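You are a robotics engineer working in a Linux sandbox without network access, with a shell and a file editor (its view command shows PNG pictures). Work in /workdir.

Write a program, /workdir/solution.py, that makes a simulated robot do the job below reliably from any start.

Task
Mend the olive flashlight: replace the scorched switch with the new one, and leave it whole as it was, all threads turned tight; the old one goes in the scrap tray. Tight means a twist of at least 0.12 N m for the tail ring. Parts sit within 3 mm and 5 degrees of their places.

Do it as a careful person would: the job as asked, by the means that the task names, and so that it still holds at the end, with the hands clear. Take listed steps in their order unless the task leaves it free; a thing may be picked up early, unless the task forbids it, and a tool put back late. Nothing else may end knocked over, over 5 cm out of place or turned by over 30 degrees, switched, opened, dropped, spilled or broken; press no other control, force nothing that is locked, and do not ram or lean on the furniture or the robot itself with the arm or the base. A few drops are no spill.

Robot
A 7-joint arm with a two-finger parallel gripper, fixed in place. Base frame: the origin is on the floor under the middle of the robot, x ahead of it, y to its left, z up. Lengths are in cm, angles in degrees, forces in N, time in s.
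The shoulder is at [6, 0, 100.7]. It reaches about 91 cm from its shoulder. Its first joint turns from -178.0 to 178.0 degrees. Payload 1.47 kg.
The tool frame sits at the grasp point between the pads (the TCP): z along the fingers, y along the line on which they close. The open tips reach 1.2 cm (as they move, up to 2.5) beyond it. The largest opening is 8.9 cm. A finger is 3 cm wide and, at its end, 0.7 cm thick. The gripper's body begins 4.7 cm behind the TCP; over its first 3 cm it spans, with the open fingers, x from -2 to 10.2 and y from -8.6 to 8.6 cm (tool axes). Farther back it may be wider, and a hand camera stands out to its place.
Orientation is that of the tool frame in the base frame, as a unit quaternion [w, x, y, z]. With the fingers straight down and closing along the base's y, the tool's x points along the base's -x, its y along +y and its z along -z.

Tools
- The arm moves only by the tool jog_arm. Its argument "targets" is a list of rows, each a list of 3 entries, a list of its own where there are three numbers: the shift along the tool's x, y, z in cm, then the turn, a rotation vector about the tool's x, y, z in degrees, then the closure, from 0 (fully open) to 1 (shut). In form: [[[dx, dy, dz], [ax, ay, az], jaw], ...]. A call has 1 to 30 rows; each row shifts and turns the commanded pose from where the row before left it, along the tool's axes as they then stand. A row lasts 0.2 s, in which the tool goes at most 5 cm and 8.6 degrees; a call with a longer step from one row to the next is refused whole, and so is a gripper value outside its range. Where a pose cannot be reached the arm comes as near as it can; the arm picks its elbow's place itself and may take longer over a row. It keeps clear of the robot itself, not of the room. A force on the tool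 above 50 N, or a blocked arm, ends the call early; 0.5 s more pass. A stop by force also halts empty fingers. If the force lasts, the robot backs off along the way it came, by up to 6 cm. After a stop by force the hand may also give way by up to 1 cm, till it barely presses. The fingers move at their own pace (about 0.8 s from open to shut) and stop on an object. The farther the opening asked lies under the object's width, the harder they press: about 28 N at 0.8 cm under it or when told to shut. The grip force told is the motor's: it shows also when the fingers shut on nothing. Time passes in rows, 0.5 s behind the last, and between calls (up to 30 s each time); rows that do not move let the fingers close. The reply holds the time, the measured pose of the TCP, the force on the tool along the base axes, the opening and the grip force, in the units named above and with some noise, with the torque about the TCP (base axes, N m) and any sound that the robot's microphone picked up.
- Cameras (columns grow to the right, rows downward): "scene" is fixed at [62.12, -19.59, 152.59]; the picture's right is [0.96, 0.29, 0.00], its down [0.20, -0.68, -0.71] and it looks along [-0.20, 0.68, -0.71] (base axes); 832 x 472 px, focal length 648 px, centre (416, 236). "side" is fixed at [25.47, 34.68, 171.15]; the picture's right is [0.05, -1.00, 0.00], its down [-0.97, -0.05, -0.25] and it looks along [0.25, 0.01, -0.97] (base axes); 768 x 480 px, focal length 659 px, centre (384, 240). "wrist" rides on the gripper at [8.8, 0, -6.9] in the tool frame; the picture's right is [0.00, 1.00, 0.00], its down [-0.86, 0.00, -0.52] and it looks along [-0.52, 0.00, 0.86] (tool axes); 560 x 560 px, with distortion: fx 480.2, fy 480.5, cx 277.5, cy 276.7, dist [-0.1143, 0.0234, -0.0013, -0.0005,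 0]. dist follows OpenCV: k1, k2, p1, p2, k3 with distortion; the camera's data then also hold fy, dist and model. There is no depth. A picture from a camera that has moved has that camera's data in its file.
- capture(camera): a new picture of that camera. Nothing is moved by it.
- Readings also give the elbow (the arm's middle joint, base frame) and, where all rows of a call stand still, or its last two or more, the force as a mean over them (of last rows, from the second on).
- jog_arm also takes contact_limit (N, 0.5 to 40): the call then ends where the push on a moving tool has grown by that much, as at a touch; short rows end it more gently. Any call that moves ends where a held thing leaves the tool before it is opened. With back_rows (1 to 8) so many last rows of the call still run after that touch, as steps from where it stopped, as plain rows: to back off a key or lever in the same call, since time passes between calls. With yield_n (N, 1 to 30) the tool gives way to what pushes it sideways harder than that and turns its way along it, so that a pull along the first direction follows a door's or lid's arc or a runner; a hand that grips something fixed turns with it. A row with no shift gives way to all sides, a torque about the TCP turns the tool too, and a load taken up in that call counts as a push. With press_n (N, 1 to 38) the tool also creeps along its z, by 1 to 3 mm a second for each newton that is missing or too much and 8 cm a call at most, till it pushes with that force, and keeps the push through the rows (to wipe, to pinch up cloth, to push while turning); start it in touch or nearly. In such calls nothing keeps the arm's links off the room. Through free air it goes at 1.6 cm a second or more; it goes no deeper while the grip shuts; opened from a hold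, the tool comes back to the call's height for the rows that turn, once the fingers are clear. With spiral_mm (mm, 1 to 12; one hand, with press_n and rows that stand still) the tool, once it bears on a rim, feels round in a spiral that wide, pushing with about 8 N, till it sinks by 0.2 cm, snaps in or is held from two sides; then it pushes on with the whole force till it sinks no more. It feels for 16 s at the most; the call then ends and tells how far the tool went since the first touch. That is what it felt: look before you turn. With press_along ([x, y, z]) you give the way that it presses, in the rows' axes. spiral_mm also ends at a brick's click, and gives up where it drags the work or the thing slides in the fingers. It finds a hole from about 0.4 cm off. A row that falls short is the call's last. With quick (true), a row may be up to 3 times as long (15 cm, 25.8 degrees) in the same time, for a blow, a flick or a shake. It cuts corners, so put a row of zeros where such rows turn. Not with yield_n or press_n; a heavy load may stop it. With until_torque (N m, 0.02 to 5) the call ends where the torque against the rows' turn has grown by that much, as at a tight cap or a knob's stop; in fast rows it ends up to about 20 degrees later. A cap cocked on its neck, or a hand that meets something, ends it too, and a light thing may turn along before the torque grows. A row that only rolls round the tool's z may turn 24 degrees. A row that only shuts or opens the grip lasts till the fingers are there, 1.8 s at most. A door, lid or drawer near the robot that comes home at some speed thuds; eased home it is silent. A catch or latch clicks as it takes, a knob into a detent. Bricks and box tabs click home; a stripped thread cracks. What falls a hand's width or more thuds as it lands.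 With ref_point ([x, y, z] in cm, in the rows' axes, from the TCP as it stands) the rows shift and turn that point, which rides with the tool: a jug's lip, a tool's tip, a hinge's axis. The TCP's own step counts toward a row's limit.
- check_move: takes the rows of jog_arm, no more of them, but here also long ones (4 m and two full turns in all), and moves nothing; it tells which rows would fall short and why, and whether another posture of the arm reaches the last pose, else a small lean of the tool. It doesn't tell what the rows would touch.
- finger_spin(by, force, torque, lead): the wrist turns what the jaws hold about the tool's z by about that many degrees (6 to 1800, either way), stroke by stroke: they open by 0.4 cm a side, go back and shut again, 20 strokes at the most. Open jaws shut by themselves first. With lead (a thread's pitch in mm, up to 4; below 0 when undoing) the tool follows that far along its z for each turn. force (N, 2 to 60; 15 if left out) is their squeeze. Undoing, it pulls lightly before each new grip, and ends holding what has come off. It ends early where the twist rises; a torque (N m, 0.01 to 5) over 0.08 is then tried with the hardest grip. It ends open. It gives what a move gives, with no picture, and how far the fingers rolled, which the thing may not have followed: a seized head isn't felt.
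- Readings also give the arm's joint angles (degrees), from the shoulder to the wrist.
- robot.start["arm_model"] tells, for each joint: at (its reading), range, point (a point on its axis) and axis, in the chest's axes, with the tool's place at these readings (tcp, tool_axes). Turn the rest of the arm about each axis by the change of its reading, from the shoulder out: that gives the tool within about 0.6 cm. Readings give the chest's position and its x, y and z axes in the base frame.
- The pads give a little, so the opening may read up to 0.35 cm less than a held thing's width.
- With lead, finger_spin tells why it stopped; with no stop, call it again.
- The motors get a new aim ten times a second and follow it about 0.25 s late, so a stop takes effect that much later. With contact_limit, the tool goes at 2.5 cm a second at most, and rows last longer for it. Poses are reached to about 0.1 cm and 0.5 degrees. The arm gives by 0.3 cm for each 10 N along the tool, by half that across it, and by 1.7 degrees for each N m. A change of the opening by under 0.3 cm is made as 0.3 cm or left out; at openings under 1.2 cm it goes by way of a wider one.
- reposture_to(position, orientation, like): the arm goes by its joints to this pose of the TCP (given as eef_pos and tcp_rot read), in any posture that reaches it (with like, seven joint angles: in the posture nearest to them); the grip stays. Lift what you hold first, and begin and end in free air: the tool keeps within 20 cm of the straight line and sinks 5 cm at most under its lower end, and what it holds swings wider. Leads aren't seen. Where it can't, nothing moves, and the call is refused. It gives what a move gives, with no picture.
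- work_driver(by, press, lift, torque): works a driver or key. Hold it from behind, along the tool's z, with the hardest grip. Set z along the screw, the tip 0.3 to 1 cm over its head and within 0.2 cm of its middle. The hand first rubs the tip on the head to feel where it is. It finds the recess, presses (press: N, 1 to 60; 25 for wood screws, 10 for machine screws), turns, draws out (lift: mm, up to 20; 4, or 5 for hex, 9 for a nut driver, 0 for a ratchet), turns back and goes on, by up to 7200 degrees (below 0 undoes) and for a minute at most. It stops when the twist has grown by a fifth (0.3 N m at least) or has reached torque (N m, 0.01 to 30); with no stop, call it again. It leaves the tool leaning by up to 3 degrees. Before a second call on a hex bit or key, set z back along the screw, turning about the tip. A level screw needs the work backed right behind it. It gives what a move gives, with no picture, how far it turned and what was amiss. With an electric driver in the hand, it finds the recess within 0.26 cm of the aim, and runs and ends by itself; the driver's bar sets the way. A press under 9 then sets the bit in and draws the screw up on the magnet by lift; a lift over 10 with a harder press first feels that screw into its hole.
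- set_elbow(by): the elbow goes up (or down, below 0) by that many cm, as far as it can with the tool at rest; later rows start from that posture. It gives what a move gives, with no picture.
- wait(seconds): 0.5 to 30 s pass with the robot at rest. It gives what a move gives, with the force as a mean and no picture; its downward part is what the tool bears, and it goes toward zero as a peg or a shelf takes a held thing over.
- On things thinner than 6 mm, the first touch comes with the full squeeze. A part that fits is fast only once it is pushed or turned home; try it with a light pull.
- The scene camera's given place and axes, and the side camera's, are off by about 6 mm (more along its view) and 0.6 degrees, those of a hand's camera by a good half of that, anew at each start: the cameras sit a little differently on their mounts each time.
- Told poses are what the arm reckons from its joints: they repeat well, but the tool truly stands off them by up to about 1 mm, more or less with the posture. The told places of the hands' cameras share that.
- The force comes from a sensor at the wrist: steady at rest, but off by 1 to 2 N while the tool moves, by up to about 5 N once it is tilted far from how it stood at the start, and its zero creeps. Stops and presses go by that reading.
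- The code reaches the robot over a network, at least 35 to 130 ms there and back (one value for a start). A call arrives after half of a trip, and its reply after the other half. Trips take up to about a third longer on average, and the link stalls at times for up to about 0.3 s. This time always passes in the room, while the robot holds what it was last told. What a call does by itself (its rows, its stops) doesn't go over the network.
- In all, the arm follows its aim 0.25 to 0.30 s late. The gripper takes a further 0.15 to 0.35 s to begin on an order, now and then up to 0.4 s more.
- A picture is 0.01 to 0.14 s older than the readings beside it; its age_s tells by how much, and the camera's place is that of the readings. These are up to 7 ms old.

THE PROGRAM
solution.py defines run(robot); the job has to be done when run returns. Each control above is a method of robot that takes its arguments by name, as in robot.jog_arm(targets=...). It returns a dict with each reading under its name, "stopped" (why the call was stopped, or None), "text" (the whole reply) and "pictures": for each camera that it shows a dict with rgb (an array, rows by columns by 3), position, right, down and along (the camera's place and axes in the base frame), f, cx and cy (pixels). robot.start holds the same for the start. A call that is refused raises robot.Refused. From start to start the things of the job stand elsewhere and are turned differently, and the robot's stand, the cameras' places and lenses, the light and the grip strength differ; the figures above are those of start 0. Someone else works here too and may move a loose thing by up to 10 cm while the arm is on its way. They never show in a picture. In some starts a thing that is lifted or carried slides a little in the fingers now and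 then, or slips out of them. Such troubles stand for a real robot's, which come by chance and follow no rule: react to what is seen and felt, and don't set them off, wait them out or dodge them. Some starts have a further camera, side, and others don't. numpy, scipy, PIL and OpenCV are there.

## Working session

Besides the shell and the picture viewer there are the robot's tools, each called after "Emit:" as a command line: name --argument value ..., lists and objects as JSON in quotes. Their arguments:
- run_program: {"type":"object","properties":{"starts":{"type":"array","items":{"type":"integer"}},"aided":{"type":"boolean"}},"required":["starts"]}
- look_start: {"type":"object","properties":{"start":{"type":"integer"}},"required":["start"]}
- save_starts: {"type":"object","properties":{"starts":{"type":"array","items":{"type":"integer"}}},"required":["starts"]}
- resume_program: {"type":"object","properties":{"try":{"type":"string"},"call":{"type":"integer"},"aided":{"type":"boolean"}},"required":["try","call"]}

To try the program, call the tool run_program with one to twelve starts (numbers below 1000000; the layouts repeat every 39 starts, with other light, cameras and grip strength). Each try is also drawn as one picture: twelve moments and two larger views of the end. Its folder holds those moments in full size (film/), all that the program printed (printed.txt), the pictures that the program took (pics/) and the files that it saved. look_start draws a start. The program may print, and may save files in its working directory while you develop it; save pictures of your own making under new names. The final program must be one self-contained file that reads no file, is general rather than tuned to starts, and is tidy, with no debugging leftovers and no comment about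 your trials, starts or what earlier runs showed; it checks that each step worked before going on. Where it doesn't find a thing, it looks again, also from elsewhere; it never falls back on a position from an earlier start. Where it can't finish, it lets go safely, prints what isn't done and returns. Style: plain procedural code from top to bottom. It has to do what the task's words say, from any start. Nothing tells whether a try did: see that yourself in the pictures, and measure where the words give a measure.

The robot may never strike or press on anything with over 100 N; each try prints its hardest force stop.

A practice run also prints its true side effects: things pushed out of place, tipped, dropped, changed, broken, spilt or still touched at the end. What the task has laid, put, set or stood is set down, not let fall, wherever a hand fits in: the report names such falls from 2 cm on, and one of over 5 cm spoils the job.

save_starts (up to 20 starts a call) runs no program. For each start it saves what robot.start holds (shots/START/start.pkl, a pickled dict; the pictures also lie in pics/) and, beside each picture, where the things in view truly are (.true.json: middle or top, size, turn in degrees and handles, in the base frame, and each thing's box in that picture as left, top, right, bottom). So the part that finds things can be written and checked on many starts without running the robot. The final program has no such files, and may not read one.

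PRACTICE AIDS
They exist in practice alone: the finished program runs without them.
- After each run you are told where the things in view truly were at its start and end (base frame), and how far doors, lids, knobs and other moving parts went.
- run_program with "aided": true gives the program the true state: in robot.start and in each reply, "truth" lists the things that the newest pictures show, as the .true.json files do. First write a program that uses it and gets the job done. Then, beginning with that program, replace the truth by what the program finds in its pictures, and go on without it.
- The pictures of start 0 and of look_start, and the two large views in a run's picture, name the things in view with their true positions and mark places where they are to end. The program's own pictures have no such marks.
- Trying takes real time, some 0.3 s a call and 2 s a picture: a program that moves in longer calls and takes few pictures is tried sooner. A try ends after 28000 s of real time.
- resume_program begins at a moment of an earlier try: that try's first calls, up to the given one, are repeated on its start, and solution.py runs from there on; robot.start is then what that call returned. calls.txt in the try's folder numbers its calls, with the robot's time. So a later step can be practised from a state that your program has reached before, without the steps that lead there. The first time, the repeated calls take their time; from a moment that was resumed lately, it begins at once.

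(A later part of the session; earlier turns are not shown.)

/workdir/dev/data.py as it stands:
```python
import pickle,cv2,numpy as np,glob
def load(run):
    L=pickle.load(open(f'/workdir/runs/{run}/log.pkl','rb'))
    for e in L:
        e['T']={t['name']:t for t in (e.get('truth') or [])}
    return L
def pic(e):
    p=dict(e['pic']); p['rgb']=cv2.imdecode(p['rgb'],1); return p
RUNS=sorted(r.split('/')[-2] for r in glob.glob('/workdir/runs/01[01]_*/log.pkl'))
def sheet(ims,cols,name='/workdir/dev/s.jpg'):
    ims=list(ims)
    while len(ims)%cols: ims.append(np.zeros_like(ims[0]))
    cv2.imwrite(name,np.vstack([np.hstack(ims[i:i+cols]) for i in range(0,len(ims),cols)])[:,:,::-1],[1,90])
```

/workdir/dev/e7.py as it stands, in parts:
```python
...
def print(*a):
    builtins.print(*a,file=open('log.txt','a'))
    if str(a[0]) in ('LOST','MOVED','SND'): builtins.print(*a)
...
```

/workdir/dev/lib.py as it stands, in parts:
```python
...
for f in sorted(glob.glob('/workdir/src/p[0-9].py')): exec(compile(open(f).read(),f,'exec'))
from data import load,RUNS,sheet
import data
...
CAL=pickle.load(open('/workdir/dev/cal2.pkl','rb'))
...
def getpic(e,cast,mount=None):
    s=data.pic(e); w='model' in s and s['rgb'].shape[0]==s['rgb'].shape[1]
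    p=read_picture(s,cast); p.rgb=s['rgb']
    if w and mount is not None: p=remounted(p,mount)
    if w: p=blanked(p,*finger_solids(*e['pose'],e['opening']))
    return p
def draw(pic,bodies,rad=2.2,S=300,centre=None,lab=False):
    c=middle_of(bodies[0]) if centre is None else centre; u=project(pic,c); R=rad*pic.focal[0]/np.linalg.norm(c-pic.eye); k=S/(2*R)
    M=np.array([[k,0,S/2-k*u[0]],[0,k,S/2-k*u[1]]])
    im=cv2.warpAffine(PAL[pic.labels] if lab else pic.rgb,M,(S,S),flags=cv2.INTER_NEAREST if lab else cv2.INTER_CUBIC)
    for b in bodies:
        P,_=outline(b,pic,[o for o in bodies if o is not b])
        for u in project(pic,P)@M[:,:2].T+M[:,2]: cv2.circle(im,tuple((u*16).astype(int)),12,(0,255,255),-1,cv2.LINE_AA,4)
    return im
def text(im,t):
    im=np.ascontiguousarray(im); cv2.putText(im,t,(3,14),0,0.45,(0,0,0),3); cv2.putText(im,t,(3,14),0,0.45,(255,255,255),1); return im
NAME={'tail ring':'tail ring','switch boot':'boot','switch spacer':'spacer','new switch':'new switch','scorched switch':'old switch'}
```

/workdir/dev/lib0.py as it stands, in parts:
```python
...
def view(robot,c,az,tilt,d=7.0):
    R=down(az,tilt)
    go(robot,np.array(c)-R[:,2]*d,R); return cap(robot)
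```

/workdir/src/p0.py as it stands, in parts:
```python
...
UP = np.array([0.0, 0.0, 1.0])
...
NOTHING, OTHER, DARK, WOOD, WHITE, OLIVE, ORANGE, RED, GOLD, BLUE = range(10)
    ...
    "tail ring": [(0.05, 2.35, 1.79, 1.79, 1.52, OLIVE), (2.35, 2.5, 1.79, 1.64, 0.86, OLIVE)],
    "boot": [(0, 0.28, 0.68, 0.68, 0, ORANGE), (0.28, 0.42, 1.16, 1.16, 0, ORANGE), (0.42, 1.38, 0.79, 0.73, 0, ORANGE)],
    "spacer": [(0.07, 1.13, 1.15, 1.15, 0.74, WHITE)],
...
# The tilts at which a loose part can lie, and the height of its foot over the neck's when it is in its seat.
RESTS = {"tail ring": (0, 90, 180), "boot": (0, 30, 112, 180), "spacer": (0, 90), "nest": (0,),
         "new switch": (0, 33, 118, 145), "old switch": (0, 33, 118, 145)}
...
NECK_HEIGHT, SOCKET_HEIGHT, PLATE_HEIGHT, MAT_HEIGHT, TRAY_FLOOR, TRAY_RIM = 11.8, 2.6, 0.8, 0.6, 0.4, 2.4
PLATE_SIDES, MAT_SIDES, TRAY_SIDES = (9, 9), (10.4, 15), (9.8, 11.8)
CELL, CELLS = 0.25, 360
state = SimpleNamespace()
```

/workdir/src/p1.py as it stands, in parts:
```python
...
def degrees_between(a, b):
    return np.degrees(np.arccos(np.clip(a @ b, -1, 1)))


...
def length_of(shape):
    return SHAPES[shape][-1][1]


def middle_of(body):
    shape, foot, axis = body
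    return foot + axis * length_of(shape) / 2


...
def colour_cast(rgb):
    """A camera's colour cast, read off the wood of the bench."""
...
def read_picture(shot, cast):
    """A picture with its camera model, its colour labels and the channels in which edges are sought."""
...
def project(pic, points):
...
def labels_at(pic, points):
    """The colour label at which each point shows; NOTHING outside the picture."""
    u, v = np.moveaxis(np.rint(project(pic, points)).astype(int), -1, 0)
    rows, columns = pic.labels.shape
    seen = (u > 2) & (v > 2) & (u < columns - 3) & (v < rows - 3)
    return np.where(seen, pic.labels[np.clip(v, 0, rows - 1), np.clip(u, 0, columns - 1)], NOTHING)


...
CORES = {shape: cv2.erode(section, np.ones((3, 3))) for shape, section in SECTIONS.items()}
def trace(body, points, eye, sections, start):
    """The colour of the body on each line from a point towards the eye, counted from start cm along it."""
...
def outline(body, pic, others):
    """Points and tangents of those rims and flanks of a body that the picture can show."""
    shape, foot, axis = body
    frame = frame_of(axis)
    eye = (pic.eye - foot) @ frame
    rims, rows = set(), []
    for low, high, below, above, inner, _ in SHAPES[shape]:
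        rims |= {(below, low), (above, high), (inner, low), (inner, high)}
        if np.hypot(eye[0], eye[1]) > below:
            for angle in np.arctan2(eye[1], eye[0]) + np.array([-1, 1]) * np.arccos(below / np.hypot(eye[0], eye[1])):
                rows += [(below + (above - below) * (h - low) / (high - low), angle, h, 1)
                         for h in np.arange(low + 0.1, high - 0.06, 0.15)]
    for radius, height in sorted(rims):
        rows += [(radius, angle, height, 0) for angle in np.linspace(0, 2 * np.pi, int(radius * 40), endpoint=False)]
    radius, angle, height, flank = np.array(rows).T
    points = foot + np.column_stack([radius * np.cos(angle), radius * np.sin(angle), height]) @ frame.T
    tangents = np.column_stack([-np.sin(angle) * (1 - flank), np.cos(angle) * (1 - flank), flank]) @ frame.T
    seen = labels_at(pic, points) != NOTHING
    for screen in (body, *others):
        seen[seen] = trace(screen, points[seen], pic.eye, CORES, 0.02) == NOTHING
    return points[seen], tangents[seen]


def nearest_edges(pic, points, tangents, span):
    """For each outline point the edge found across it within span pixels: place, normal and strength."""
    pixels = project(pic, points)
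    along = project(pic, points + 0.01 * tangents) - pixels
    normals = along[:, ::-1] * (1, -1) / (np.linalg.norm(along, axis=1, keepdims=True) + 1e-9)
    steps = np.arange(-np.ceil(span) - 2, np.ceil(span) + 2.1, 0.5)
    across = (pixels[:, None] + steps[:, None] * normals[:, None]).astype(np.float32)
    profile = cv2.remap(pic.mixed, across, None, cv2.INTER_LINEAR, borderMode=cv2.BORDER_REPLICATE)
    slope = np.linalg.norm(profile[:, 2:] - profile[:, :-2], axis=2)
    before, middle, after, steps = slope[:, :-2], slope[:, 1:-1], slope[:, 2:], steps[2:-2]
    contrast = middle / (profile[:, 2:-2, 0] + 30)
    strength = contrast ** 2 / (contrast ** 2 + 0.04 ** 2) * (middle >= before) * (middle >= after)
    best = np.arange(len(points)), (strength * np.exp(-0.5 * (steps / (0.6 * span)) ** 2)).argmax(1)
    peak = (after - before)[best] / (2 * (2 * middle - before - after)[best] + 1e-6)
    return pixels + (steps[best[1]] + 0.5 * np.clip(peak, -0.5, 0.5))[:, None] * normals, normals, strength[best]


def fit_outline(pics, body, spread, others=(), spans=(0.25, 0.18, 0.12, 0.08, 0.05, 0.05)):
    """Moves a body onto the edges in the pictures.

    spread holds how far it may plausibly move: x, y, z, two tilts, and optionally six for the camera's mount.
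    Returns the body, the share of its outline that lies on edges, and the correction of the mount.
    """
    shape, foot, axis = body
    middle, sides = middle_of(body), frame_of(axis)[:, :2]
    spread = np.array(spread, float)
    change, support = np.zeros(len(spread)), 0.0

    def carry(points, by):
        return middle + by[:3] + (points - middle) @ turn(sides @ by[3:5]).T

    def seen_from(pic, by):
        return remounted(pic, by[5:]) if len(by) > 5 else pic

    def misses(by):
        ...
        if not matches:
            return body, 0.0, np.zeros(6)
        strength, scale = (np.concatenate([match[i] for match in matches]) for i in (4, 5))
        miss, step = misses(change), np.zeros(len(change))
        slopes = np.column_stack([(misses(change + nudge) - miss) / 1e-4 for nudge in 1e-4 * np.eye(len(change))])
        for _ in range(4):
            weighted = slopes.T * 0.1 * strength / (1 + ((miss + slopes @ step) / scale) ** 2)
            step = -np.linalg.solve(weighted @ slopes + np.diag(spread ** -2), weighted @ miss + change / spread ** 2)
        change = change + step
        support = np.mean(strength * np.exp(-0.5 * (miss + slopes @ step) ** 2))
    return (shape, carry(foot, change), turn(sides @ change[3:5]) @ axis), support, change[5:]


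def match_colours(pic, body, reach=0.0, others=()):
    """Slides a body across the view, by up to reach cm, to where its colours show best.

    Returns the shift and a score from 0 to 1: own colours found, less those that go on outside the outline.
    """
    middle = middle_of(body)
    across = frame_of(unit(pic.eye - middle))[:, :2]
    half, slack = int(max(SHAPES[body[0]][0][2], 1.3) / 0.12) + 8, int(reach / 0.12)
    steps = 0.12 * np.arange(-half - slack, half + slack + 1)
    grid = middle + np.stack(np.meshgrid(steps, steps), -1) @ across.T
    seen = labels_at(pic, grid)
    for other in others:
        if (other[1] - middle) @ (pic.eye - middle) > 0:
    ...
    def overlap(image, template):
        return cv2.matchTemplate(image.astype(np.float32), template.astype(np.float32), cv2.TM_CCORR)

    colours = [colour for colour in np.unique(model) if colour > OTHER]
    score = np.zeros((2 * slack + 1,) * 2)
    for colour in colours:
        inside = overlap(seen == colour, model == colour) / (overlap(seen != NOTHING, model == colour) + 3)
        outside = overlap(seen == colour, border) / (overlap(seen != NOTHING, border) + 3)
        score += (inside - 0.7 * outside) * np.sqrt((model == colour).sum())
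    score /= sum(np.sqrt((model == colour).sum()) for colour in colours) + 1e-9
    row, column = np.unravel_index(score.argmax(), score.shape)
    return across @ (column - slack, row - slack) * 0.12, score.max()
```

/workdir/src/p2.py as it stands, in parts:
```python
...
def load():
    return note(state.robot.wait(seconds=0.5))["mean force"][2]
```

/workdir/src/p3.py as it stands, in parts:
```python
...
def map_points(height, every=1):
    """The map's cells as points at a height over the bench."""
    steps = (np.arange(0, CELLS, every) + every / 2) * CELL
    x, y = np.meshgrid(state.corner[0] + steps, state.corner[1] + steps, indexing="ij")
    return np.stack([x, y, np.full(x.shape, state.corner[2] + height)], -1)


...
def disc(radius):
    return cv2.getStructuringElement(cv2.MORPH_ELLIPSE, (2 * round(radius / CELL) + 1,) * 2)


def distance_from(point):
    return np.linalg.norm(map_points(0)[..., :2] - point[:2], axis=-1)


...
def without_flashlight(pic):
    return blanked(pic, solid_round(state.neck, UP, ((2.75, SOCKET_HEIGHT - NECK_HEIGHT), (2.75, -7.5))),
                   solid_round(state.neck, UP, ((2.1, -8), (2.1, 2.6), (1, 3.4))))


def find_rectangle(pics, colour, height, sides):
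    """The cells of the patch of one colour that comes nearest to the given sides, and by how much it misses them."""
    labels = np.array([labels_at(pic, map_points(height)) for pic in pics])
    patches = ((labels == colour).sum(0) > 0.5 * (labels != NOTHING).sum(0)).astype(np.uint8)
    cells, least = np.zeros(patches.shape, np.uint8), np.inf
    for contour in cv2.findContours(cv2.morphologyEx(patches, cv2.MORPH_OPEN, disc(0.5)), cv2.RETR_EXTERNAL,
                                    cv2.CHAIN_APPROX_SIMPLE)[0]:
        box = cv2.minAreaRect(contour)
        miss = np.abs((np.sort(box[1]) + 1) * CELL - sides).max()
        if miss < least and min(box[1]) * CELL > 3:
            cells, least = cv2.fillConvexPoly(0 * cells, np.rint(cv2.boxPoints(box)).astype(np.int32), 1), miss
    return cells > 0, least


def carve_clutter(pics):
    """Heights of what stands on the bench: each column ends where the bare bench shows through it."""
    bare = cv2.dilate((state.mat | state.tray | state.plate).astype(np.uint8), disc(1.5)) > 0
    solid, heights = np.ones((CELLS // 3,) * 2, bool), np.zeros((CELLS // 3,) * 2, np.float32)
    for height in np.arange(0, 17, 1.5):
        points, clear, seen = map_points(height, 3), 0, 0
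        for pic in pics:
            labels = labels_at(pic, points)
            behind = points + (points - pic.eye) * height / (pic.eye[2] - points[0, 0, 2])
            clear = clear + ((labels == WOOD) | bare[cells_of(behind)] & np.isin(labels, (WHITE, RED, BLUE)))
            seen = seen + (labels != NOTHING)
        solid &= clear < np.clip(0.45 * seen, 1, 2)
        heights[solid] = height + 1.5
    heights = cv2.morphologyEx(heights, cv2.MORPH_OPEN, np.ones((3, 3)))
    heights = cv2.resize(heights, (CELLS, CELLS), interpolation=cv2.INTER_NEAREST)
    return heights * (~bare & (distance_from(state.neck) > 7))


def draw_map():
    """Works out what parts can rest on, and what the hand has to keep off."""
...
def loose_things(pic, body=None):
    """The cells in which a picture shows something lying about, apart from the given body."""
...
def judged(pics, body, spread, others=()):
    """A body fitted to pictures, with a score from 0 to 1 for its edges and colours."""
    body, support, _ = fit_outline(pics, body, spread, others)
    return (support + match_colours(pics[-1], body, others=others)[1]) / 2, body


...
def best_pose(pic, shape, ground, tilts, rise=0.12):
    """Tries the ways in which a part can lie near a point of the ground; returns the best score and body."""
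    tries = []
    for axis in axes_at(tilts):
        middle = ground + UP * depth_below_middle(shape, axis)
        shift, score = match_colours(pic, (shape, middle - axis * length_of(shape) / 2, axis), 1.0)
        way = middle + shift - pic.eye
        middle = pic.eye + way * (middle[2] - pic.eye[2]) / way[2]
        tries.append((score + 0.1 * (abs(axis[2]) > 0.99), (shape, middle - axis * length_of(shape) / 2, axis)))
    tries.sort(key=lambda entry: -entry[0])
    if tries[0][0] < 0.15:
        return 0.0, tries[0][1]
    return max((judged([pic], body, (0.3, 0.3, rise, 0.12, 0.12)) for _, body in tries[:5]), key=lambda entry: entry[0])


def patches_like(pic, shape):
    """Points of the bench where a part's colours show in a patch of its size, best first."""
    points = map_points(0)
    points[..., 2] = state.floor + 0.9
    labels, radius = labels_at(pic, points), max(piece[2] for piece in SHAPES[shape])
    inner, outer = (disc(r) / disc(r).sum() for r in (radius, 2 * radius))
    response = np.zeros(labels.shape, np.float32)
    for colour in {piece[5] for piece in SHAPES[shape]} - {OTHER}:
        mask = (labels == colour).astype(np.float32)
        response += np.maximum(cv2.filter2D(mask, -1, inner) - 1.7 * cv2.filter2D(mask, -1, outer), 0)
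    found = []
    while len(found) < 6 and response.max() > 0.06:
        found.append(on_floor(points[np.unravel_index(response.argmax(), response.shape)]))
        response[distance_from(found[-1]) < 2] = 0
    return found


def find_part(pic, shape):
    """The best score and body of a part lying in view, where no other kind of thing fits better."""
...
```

```bash
cd /workdir; cat >> dev/lib.py <<'E'
def setup(run):
    L=load_run(run); n=int(run.split('start')[1]); cast=colour_cast(data.pic(L[0])['rgb'])
    c=np.array(L[1]['T']['tail ring']['centre']); state.neck=np.array([c[0],c[1],87.9]); state.corner=state.neck-(45,45,NECK_HEIGHT)
    pics=[getpic(e,cast,CAL[run]) for e in L if e['tag'] in('survey','top','cal')]
    st=pickle.load(open(f'/workdir/shots/{n%39}/start.pkl','rb'))
    fixed=[read_picture(st['pictures'][k],colour_cast(st['pictures'][k]['rgb'])) for k in('scene',)]
    W=[without_flashlight(p) for p in pics]; F=[without_flashlight(p) for p in fixed]
    state.mat,m1=find_rectangle(W,BLUE,MAT_HEIGHT,MAT_SIDES); state.tray,m2=find_rectangle(W,RED,TRAY_RIM,TRAY_SIDES); state.plate,m3=find_rectangle(W,WHITE,PLATE_HEIGHT,PLATE_SIDES)
    state.clutter=carve_clutter(W+F); draw_map()
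    return L,cast,(m1,m2,m3)
def mapim(extra=None):
    h=state.heights-state.corner[2]; im=cv2.applyColorMap((np.sqrt(h/18).clip(0,1)*255).astype('u1'),cv2.COLORMAP_JET)[...,::-1].copy()
    if extra is not None: im[extra]=255
    return im[::-1,::-1].copy()
E
sed -i 's/^from data import load,RUNS,sheet/from data import load as load_run,RUNS,sheet/' dev/lib.py
cat > dev/t7.py <<'E'
exec(open('/workdir/dev/lib.py').read())
ims=[]
for run in RUNS[:12]:
    t=time.time(); L,cast,m=setup(run); T={}
    for e in L[:7]: T.update(e['T'])
    print(run,np.array(m),map_points(0)[state.tray].mean(0)[:2]-T['scrap']['top'][:2],state.mat.sum()/16,round(time.time()-t,1))
    e=[e for e in L if e['tag']=='survey'][1]
    ims.append(text(mapim(loose_things(getpic(e,cast,CAL[run]))),run))
sheet([cv2.resize(i,(320,320)) for i in ims],6)
E
python3 dev/t7.py
```

```text
010_start0 [0.05 0.68 0.97] [-0.14  0.29] 156.8125 0.7
010_start10 [0.17 0.98 0.8 ] [-0.45 -0.02] 157.375 0.6
010_start15 [0.02 0.74 0.8 ] [-0.07  0.29] 155.25 0.6
010_start18 [0.05 0.89 0.8 ] [-0.31  0.39] 155.625 0.5
010_start6 [0.24 1.11 0.8 ] [-0.27  0.35] 159.5625 0.6
010_start9 [0.03 0.85 0.97] [-0.16  0.45] 153.9375 0.6
011_start46 [0.16 0.98 0.8 ] [-0.1   0.66] 158.625 0.5
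011_start55 [0.27 0.91 0.8 ] [0.04 0.23] 159.9375 0.5
011_start58 [0.25 1.15 0.97] [-0.07  0.62] 161.5625 0.5
011_start62 [0.08 0.71 0.8 ] [-0.02  0.23] 154.8125 0.5
011_start63 [0.09 0.54 0.71] [-0.13  0.6 ] 154.1875 0.5
011_start65 [0.13 0.91 0.8 ] [-0.28  0.52] 157.5625 0.6
```

View /workdir/dev/s.jpg

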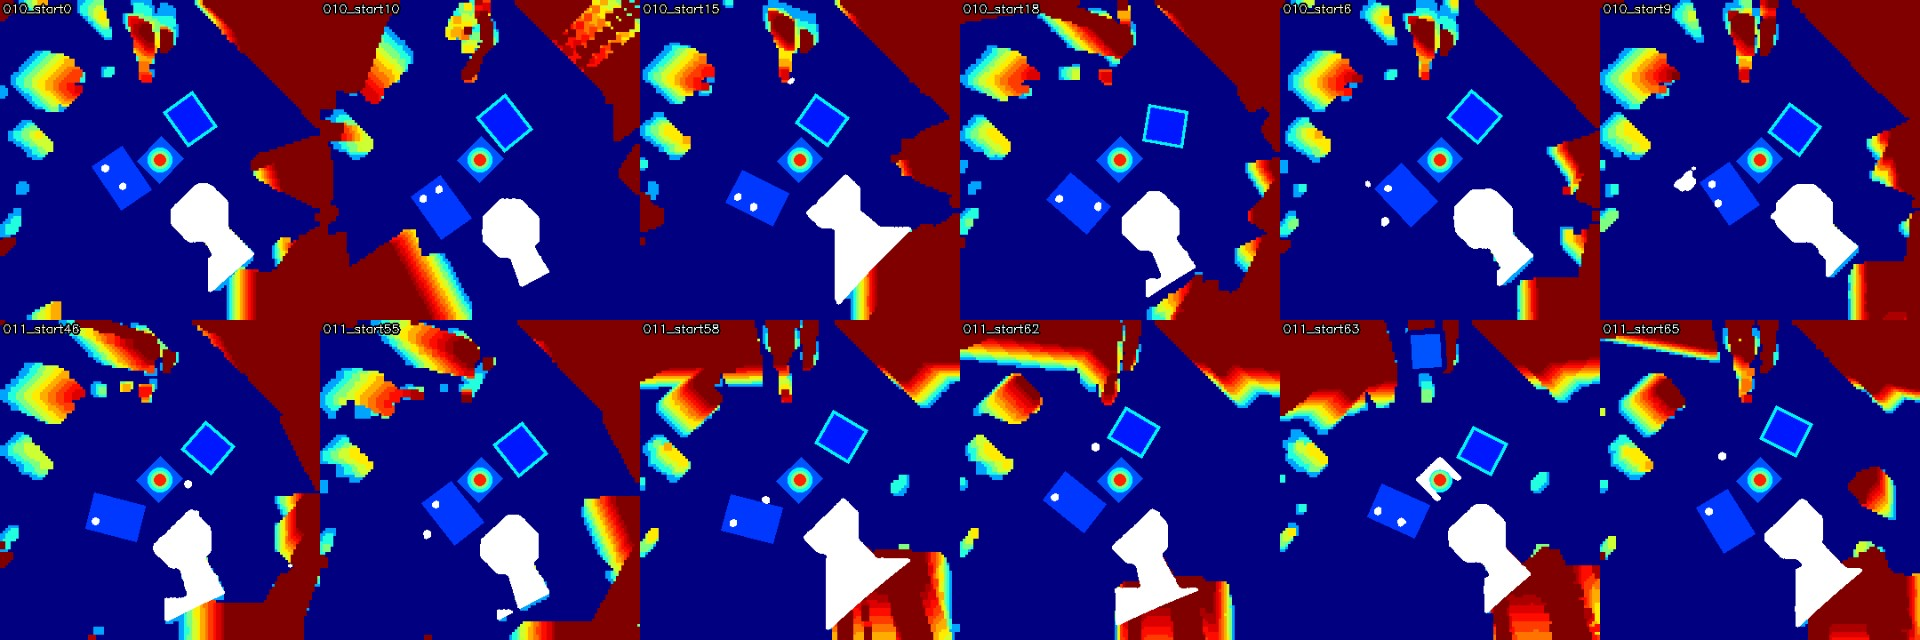

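```bash
cd /workdir; python3 - <<'E'
s=open('src/p3.py').read()
s=s.replace('''def find_rectangle(pics, colour, height, sides):
    """The cells of the patch of one colour that comes nearest to the given sides, and by how much it misses them."""
    labels = np.array([labels_at(pic, map_points(height)) for pic in pics])
    patches = ((labels == colour).sum(0) > 0.5 * (labels != NOTHING).sum(0)).astype(np.uint8)
''','''def find_rectangle(pics, colour, height, sides, within=35):
    """The cells of the patch of one colour that comes nearest to the given sides, and by how much it misses them."""
    labels = np.array([labels_at(pic, map_points(height)) for pic in pics])
    patches = (labels == colour).sum(0) > 0.5 * (labels != NOTHING).sum(0)
    patches = (patches & (distance_from(state.neck) < within)).astype(np.uint8)
''')
s=s.replace('''    solid, heights = np.ones((CELLS // 3,) * 2, bool), np.zeros((CELLS // 3,) * 2, np.float32)
''','''    solid, heights = np.ones((CELLS // 3,) * 2, bool), np.zeros((CELLS // 3,) * 2, np.float32)
    for pic in pics:
        mottled = cv2.morphologyEx(pic.labels, cv2.MORPH_GRADIENT, np.ones((5, 5))) > 0
        pic.labels[mottled & (cv2.erode(pic.labels, np.ones((5, 5))) != NOTHING)] = OTHER
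''')
s=s.replace('''    heights = cv2.resize(heights, (CELLS, CELLS), interpolation=cv2.INTER_NEAREST)
''','''    heights = cv2.dilate(cv2.resize(heights, (CELLS, CELLS), interpolation=cv2.INTER_NEAREST), disc(0.75))
''')
open('src/p3.py','w').write(s)
s=open('src/p0.py').read()
s=s.replace('(9, 9), (10.4, 15), (9.8, 11.8)','(8.2, 8.2), (10.4, 15), (10.3, 12.3)')
open('src/p0.py','w').write(s)
s=open('dev/lib.py').read()
s=s.replace('PLATE_HEIGHT,PLATE_SIDES)','PLATE_HEIGHT,PLATE_SIDES,7)')
open('dev/lib.py','w').write(s)
E
cat > dev/t8.py <<'E'
exec(open('/workdir/dev/lib.py').read())
ims=[]; good={}; t0=time.time(); n=0
for run in RUNS:
    L,cast,m=setup(run); print(run,np.array(m),end=' ')
    for e in L:
        k=e['tag'].split(':')
        if k[0] in('survey',): want=['new switch']
        elif k[0] in ('lost','end') and e['pic']['rgb'] is not None and 'model' in e['pic'] and abs(e['pic']['cx']-280)<20: want=list(NAME)
        elif k[0] in('high',) and k[1] in('switch spacer','new switch'): want=[w for w in NAME if w!=k[1]]
        else: continue
        p=getpic(e,cast,CAL[run])
        for w in want:
            T=e['T'].get(w); vis=T is not None and T['centre'][2]<82 and (labels_at(without_flashlight(p),np.array(T['centre'])+np.array([[1,0,0],[-1,0,0],[0,1,0],[0,-1,0]]))!=0).all()
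            s,b=find_part(p,NAME[w]); n+=1
            hit=b is not None and T is not None and np.linalg.norm(middle_of(b)-T['centre'])<1
            key=(w,'hit' if hit else 'false' if b is not None else 'miss' if vis else 'none'); good.setdefault(key,[]).append(s)
            bad=key[1] in('false','miss') or hit and (abs(degrees_between(b[2],UP)-T['tilt'])>12 or T['tilt']>20)
            if bad and len(ims)<24: ims.append(text(draw(p,[b] if b else [],centre=middle_of(b) if b else np.array(T['centre']),rad=2.8,S=230),f"{run[9:]} {NAME[w]} {key[1]} {s:.2f} {T and T['tilt']} {b and int(degrees_between(b[2],UP))}"))
print((time.time()-t0)/n)
for k in sorted(good): print(k,len(good[k]),np.percentile(good[k],[0,10,50,100]))
sheet(ims,8)
E
python3 dev/t8.py
```

```text
010_start0 [0.05 0.18 1.77] 010_start10 [0.17 0.48 1.6 ] 010_start15 [0.02 0.45 1.6 ] 010_start18 [0.05 0.71 1.6 ] 010_start6 [0.24 0.61 1.6 ] 010_start9 [0.03 0.75 1.77] 011_start46 [0.16 0.81 1.6 ] 011_start55 [0.27 0.45 1.6 ] 011_start58 [0.25 0.79 1.77] 011_start62 [0.08 0.66 1.6 ] 011_start63 [0.09 1.04 1.6 ] 011_start65 [0.13 0.55 1.6 ] 011_start67 [0.07 0.83 1.6 ] 011_start69 [0.23 0.68 1.77] 011_start70 [0.07 0.92 1.6 ] 011_start74 [0.32 0.62 1.6 ] 1.463455855404889
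('new switch', 'false') 11 [0.4  0.41 0.44 0.76]
('new switch', 'hit') 43 [0.6  0.64 0.69 0.78]
('new switch', 'miss') 3 [0. 0. 0. 0.]
('new switch', 'none') 31 [0. 0. 0. 0.]
('scorched switch', 'false') 30 [0.35 0.38 0.46 0.67]
('scorched switch', 'hit') 9 [0.69 0.78 0.83 0.86]
('scorched switch', 'none') 13 [0. 0. 0. 0.]
('switch boot', 'hit') 17 [0.6  0.64 0.85 0.89]
('switch boot', 'none') 35 [0. 0. 0. 0.]
('switch spacer', 'false') 20 [0.46 0.51 0.59 0.83]
('switch spacer', 'hit') 5 [0.72 0.73 0.87 0.92]
('switch spacer', 'none') 1 [0. 0. 0. 0.]
('tail ring', 'hit') 17 [0.78 0.83 0.89 0.92]
('tail ring', 'none') 35 [0. 0. 0. 0.]
```

View /workdir/dev/s.jpg

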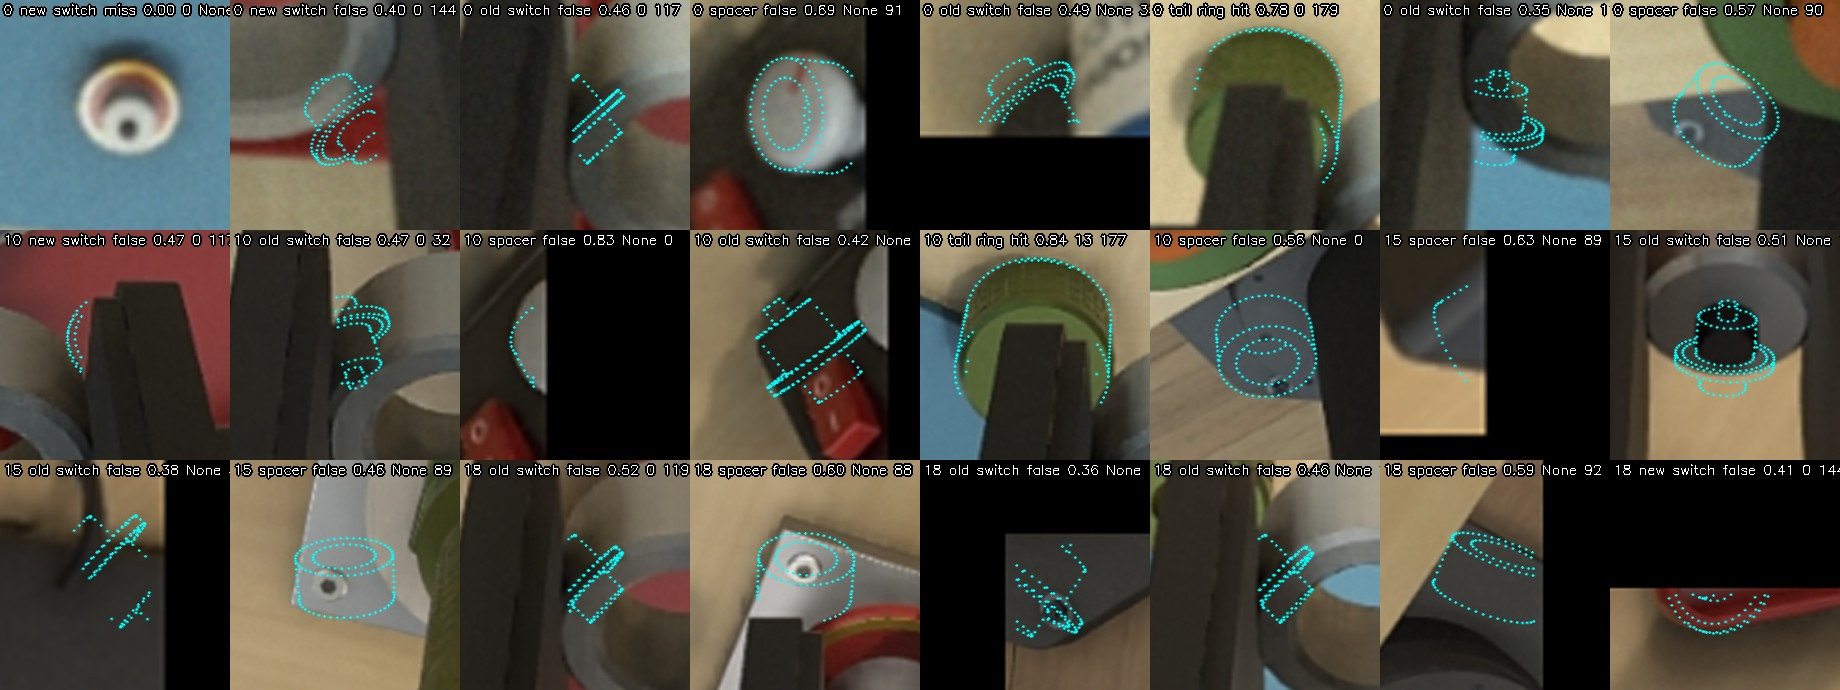

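```bash
cd /workdir; python3 - <<'E'
s=open('src/p1.py').read()
old=s[s.index("    along = project(pic, points + 0.01 * tangents) - pixels"):s.index("    best = np.arange(len(points)), (strength")]
new='''    along = project(pic, points + 0.01 * tangents) - pixels
    along /= np.linalg.norm(along, axis=1, keepdims=True) + 1e-9
    normals = along[:, ::-1] * (1, -1)
    steps = np.arange(-np.ceil(span) - 2, np.ceil(span) + 2.1, 0.5)
    left, profile, right = (
        cv2.remap(pic.mixed, ((pixels + aside * along)[:, None] + steps[:, None] * normals[:, None]).astype(np.float32),
                  None, cv2.INTER_LINEAR, borderMode=cv2.BORDER_REPLICATE) for aside in (-1, 0, 1))
    slope = np.linalg.norm(profile[:, 2:] - profile[:, :-2], axis=2)
    before, middle, after, steps = slope[:, :-2], slope[:, 1:-1], slope[:, 2:], steps[2:-2]
    grain = (0.04 * (profile[:, 2:-2, 0] + 30)) ** 2 + ((right - left)[:, 2:-2] ** 2).sum(2)
    strength = middle ** 2 / (middle ** 2 + grain) * (middle >= before) * (middle >= after)
'''
s=s.replace(old,new)
s=s.replace('''    Returns the shift and a score from 0 to 1: own colours found, less those that go on outside the outline.
''','''    Returns the shift, a score (own colours found, less those that go on outside the outline) and the share in view.
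''')
s=s.replace('''    return across @ (column - slack, row - slack) * 0.12, score.max()
''','''    shown = overlap(seen != NOTHING, model != NOTHING)[row, column] / (model != NOTHING).sum()
    return across @ (column - slack, row - slack) * 0.12, score.max(), shown
''')
open('src/p1.py','w').write(s)
s=open('src/p3.py').read()
s=s.replace('''    return (support + match_colours(pics[-1], body, others=others)[1]) / 2, body
''','''    _, colours, shown = match_colours(pics[-1], body, others=others)
    return (0.6 * support + 0.4 * colours) * min(1, shown / 0.85), body
''')
s=s.replace("shift, score = match_colours(pic, (shape, middle - axis * length_of(shape) / 2, axis), 1.0)","shift, score, _ = match_colours(pic, (shape, middle - axis * length_of(shape) / 2, axis), 1.0)")
s=s.replace("    found = []\n    while","    response[state.clutter > 0] = 0\n    found = []\n    while")
open('src/p3.py','w').write(s)
s=open('src/p0.py').read()
s=s.replace('(8.2, 8.2)','(9.6, 9.6)')
open('src/p0.py','w').write(s)
s=open('dev/t8.py').read()
s=s.replace("elif k[0] in('high',) and k[1] in('switch spacer','new switch'): want=[w for w in NAME if w!=k[1]]","elif k[0] in('pre','post') and e['pose'][0][2]<88: want=[k[1]]").replace("print(run,np.array(m),end=' ')","").replace("want=['new switch']","want=['new switch','switch spacer']")
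s=s.replace("bad=key[1] in('false','miss')","bad=key[1]=='miss' or key[1]=='false' and s>0.45 or hit and s<0.5")
open('dev/t8.py','w').write(s)
E
python3 dev/t8.py
```

```text
1.6243241579478023
('new switch', 'false') 3 [0.38 0.38 0.39 0.74]
('new switch', 'hit') 50 [0.5  0.58 0.69 0.78]
('new switch', 'miss') 8 [0. 0. 0. 0.]
('new switch', 'none') 16 [0. 0. 0. 0.]
('scorched switch', 'false') 1 [0.36 0.36 0.36 0.36]
('scorched switch', 'hit') 20 [0.4  0.69 0.77 0.82]
('scorched switch', 'none') 5 [0. 0. 0. 0.]
('switch boot', 'hit') 24 [0.51 0.72 0.74 0.87]
('switch boot', 'miss') 2 [0. 0. 0. 0.]
('switch boot', 'none') 11 [0. 0. 0. 0.]
('switch spacer', 'false') 54 [0.36 0.38 0.41 0.69]
('switch spacer', 'hit') 24 [0.63 0.63 0.7  0.88]
('switch spacer', 'miss') 2 [0. 0. 0. 0.]
('switch spacer', 'none') 5 [0. 0. 0. 0.]
('tail ring', 'hit') 25 [0.62 0.77 0.81 0.89]
('tail ring', 'none') 12 [0. 0. 0. 0.]
```

View /workdir/dev/s.jpg

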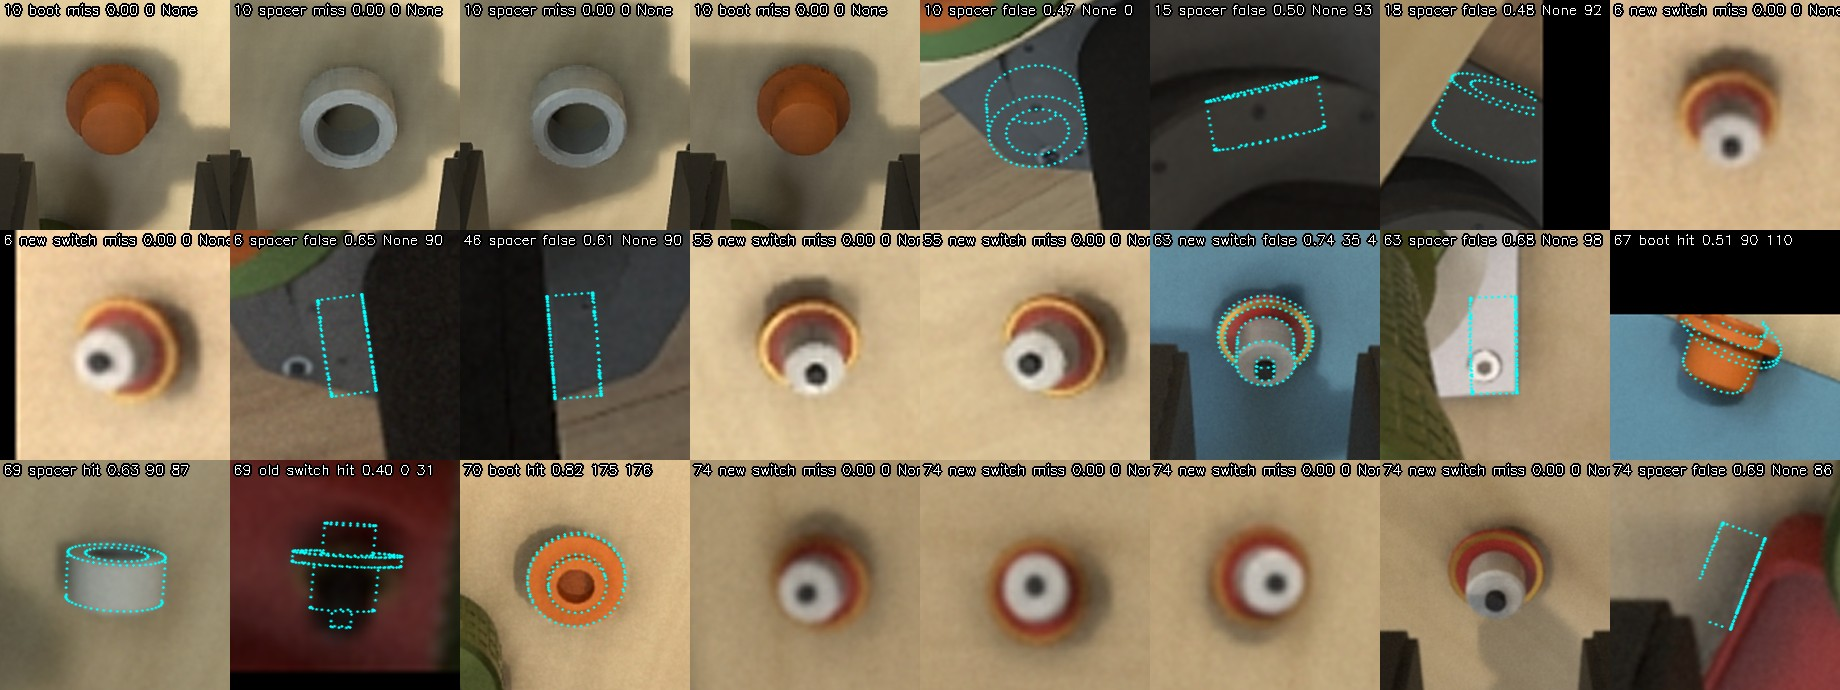

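```bash
cd /workdir; python3 - <<'E'
s=open('src/p1.py').read()
s=s.replace('''    seen = labels_at(pic, points) != NOTHING
    for screen in (body, *others):
        seen[seen] = trace(screen, points[seen], pic.eye, CORES, 0.02) == NOTHING
    return points[seen], tangents[seen]
''','''    seen = np.flatnonzero(labels_at(pic, points) != NOTHING)
    for screen in (body, *others):
        seen = seen[trace(screen, points[seen], pic.eye, CORES, 0.02) == NOTHING]
    cells = np.floor(project(pic, points[seen]) / pic.focal * np.linalg.norm(eye) / 0.09) @ (1, 10000)
    seen = seen[np.unique(cells, return_index=True)[1]]
    return points[seen], tangents[seen]
''')
s=s.replace('''        change = change + step
        support = np.mean(strength * np.exp(-0.5 * (miss + slopes @ step) ** 2))
    return (shape,''','''        change = change + step
    backing = strength * np.exp(-0.5 * (miss + slopes @ step) ** 2)
    around = np.concatenate([edges - edges.mean(0) for _, _, edges, *_ in matches])
    sectors = np.floor(np.arctan2(*around.T) / np.pi * 3)
    support = np.mean([np.sqrt(backing[sectors == sector].mean()) for sector in set(sectors)]) ** 2
    return (shape,''')
s=s.replace("change, support = np.zeros(len(spread)), 0.0","change = np.zeros(len(spread))")
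s=s.replace("(inside - 0.7 * outside)","(inside - outside)")
open('src/p1.py','w').write(s)
s=open('src/p3.py').read()
s=s.replace('''    heights = cv2.morphologyEx(heights, cv2.MORPH_OPEN, np.ones((3, 3)))
''','''    heights = cv2.morphologyEx(heights, cv2.MORPH_OPEN, np.ones((3, 3)))
    heights[cv2.dilate(heights, np.ones((7, 7))) < 5] = 0
''')
s=s.replace('''    for pic in pics:
        mottled = cv2.morphologyEx(pic.labels, cv2.MORPH_GRADIENT, np.ones((5, 5))) > 0
''','''    pics = [without_flashlight(pic) for pic in pics]
    for pic in pics:
        mottled = cv2.morphologyEx(pic.labels, cv2.MORPH_GRADIENT, np.ones((5, 5))) > 0
''')
s=s.replace("labels = np.array([labels_at(pic, map_points(height)) for pic in pics])","labels = np.array([labels_at(without_flashlight(pic), map_points(height)) for pic in pics])")
open('src/p3.py','w').write(s)
s=open('src/p0.py').read()
s=s.replace('"boot": (0, 30, 112, 180)','"boot": (0, 30, 90, 115, 180)').replace('(0, 0.28, 0.68, 0.68, 0, ORANGE)','(0, 0.28, 0.68, 0.68, 0.38, ORANGE)')
open('src/p0.py','w').write(s)
E
python3 dev/t8.py; python3 - <<'E'
exec(open('/workdir/dev/lib.py').read())
import re
# seat heights from the touch records
D={}
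for run in RUNS:
    for e in load_run(run):
        k=e['tag'].split(':')
        if k[0] in('post','pre') and k[1] in e['T'] and e['T'][k[1]]['centre'][2]>87: D.setdefault(e['tag'],[]).append([e['T'][k[1]]['centre'][2],*e['T'][k[1]]['foot_top_z']])
        if k[0] in('touch','grip') and e['pose'][0][2]>87 and k[1] in e['T']: D.setdefault(e['tag'],[]).append([e['pose'][0][2],e['opening'],0])
for k in sorted(D): print(k,len(D[k]),np.median(D[k],0),np.std(D[k],0))
E
```

```text
1.7585217852628867
('new switch', 'false') 1 [0.75 0.75 0.75 0.75]
('new switch', 'hit') 57 [0.49 0.6  0.69 0.77]
('new switch', 'miss') 1 [0. 0. 0. 0.]
('new switch', 'none') 18 [0. 0. 0. 0.]
('scorched switch', 'hit') 20 [0.4  0.69 0.76 0.8 ]
('scorched switch', 'none') 6 [0. 0. 0. 0.]
('switch boot', 'hit') 24 [0.65 0.73 0.75 0.85]
('switch boot', 'miss') 2 [0. 0. 0. 0.]
('switch boot', 'none') 11 [0. 0. 0. 0.]
('switch spacer', 'false') 50 [0.35 0.36 0.38 0.54]
('switch spacer', 'hit') 24 [0.63 0.63 0.7  0.88]
('switch spacer', 'miss') 2 [0. 0. 0. 0.]
('switch spacer', 'none') 9 [0. 0. 0. 0.]
('tail ring', 'hit') 25 [0.61 0.77 0.81 0.89]
('tail ring', 'none') 12 [0. 0. 0. 0.]
grip:scorched switch 12 [91.57  1.4   0.  ] [0.04 0.01 0.  ]
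grip:switch boot 14 [92.91  1.33  0.  ] [0.04 0.04 0.  ]
grip:switch spacer 13 [91.53  2.3   0.  ] [0.06 0.02 0.  ]
post:new switch 12 [88.9 87.9 90. ] [0. 0. 0.]
post:switch boot 10 [90.4 89.7 91.2] [0. 0. 0.]
post:switch spacer 10 [89.3 88.7 89.9] [0. 0. 0.]
pre:scorched switch 12 [88.9 87.9 90. ] [0. 0. 0.]
pre:switch boot 14 [90.4 89.7 91.2] [0. 0. 0.]
pre:switch spacer 13 [89.3 88.7 89.9] [0. 0. 0.]
touch:new switch 12 [91.63  1.4   0.  ] [0.08 0.02 0.  ]
touch:switch boot 11 [92.88  1.35  0.  ] [0.51 0.03 0.  ]
touch:switch spacer 11 [91.53  2.28  0.  ] [0.85 0.04 0.  ]
touch:tail ring 11 [91.39  3.61  0.  ] [0.54 0.03 0.  ]
```

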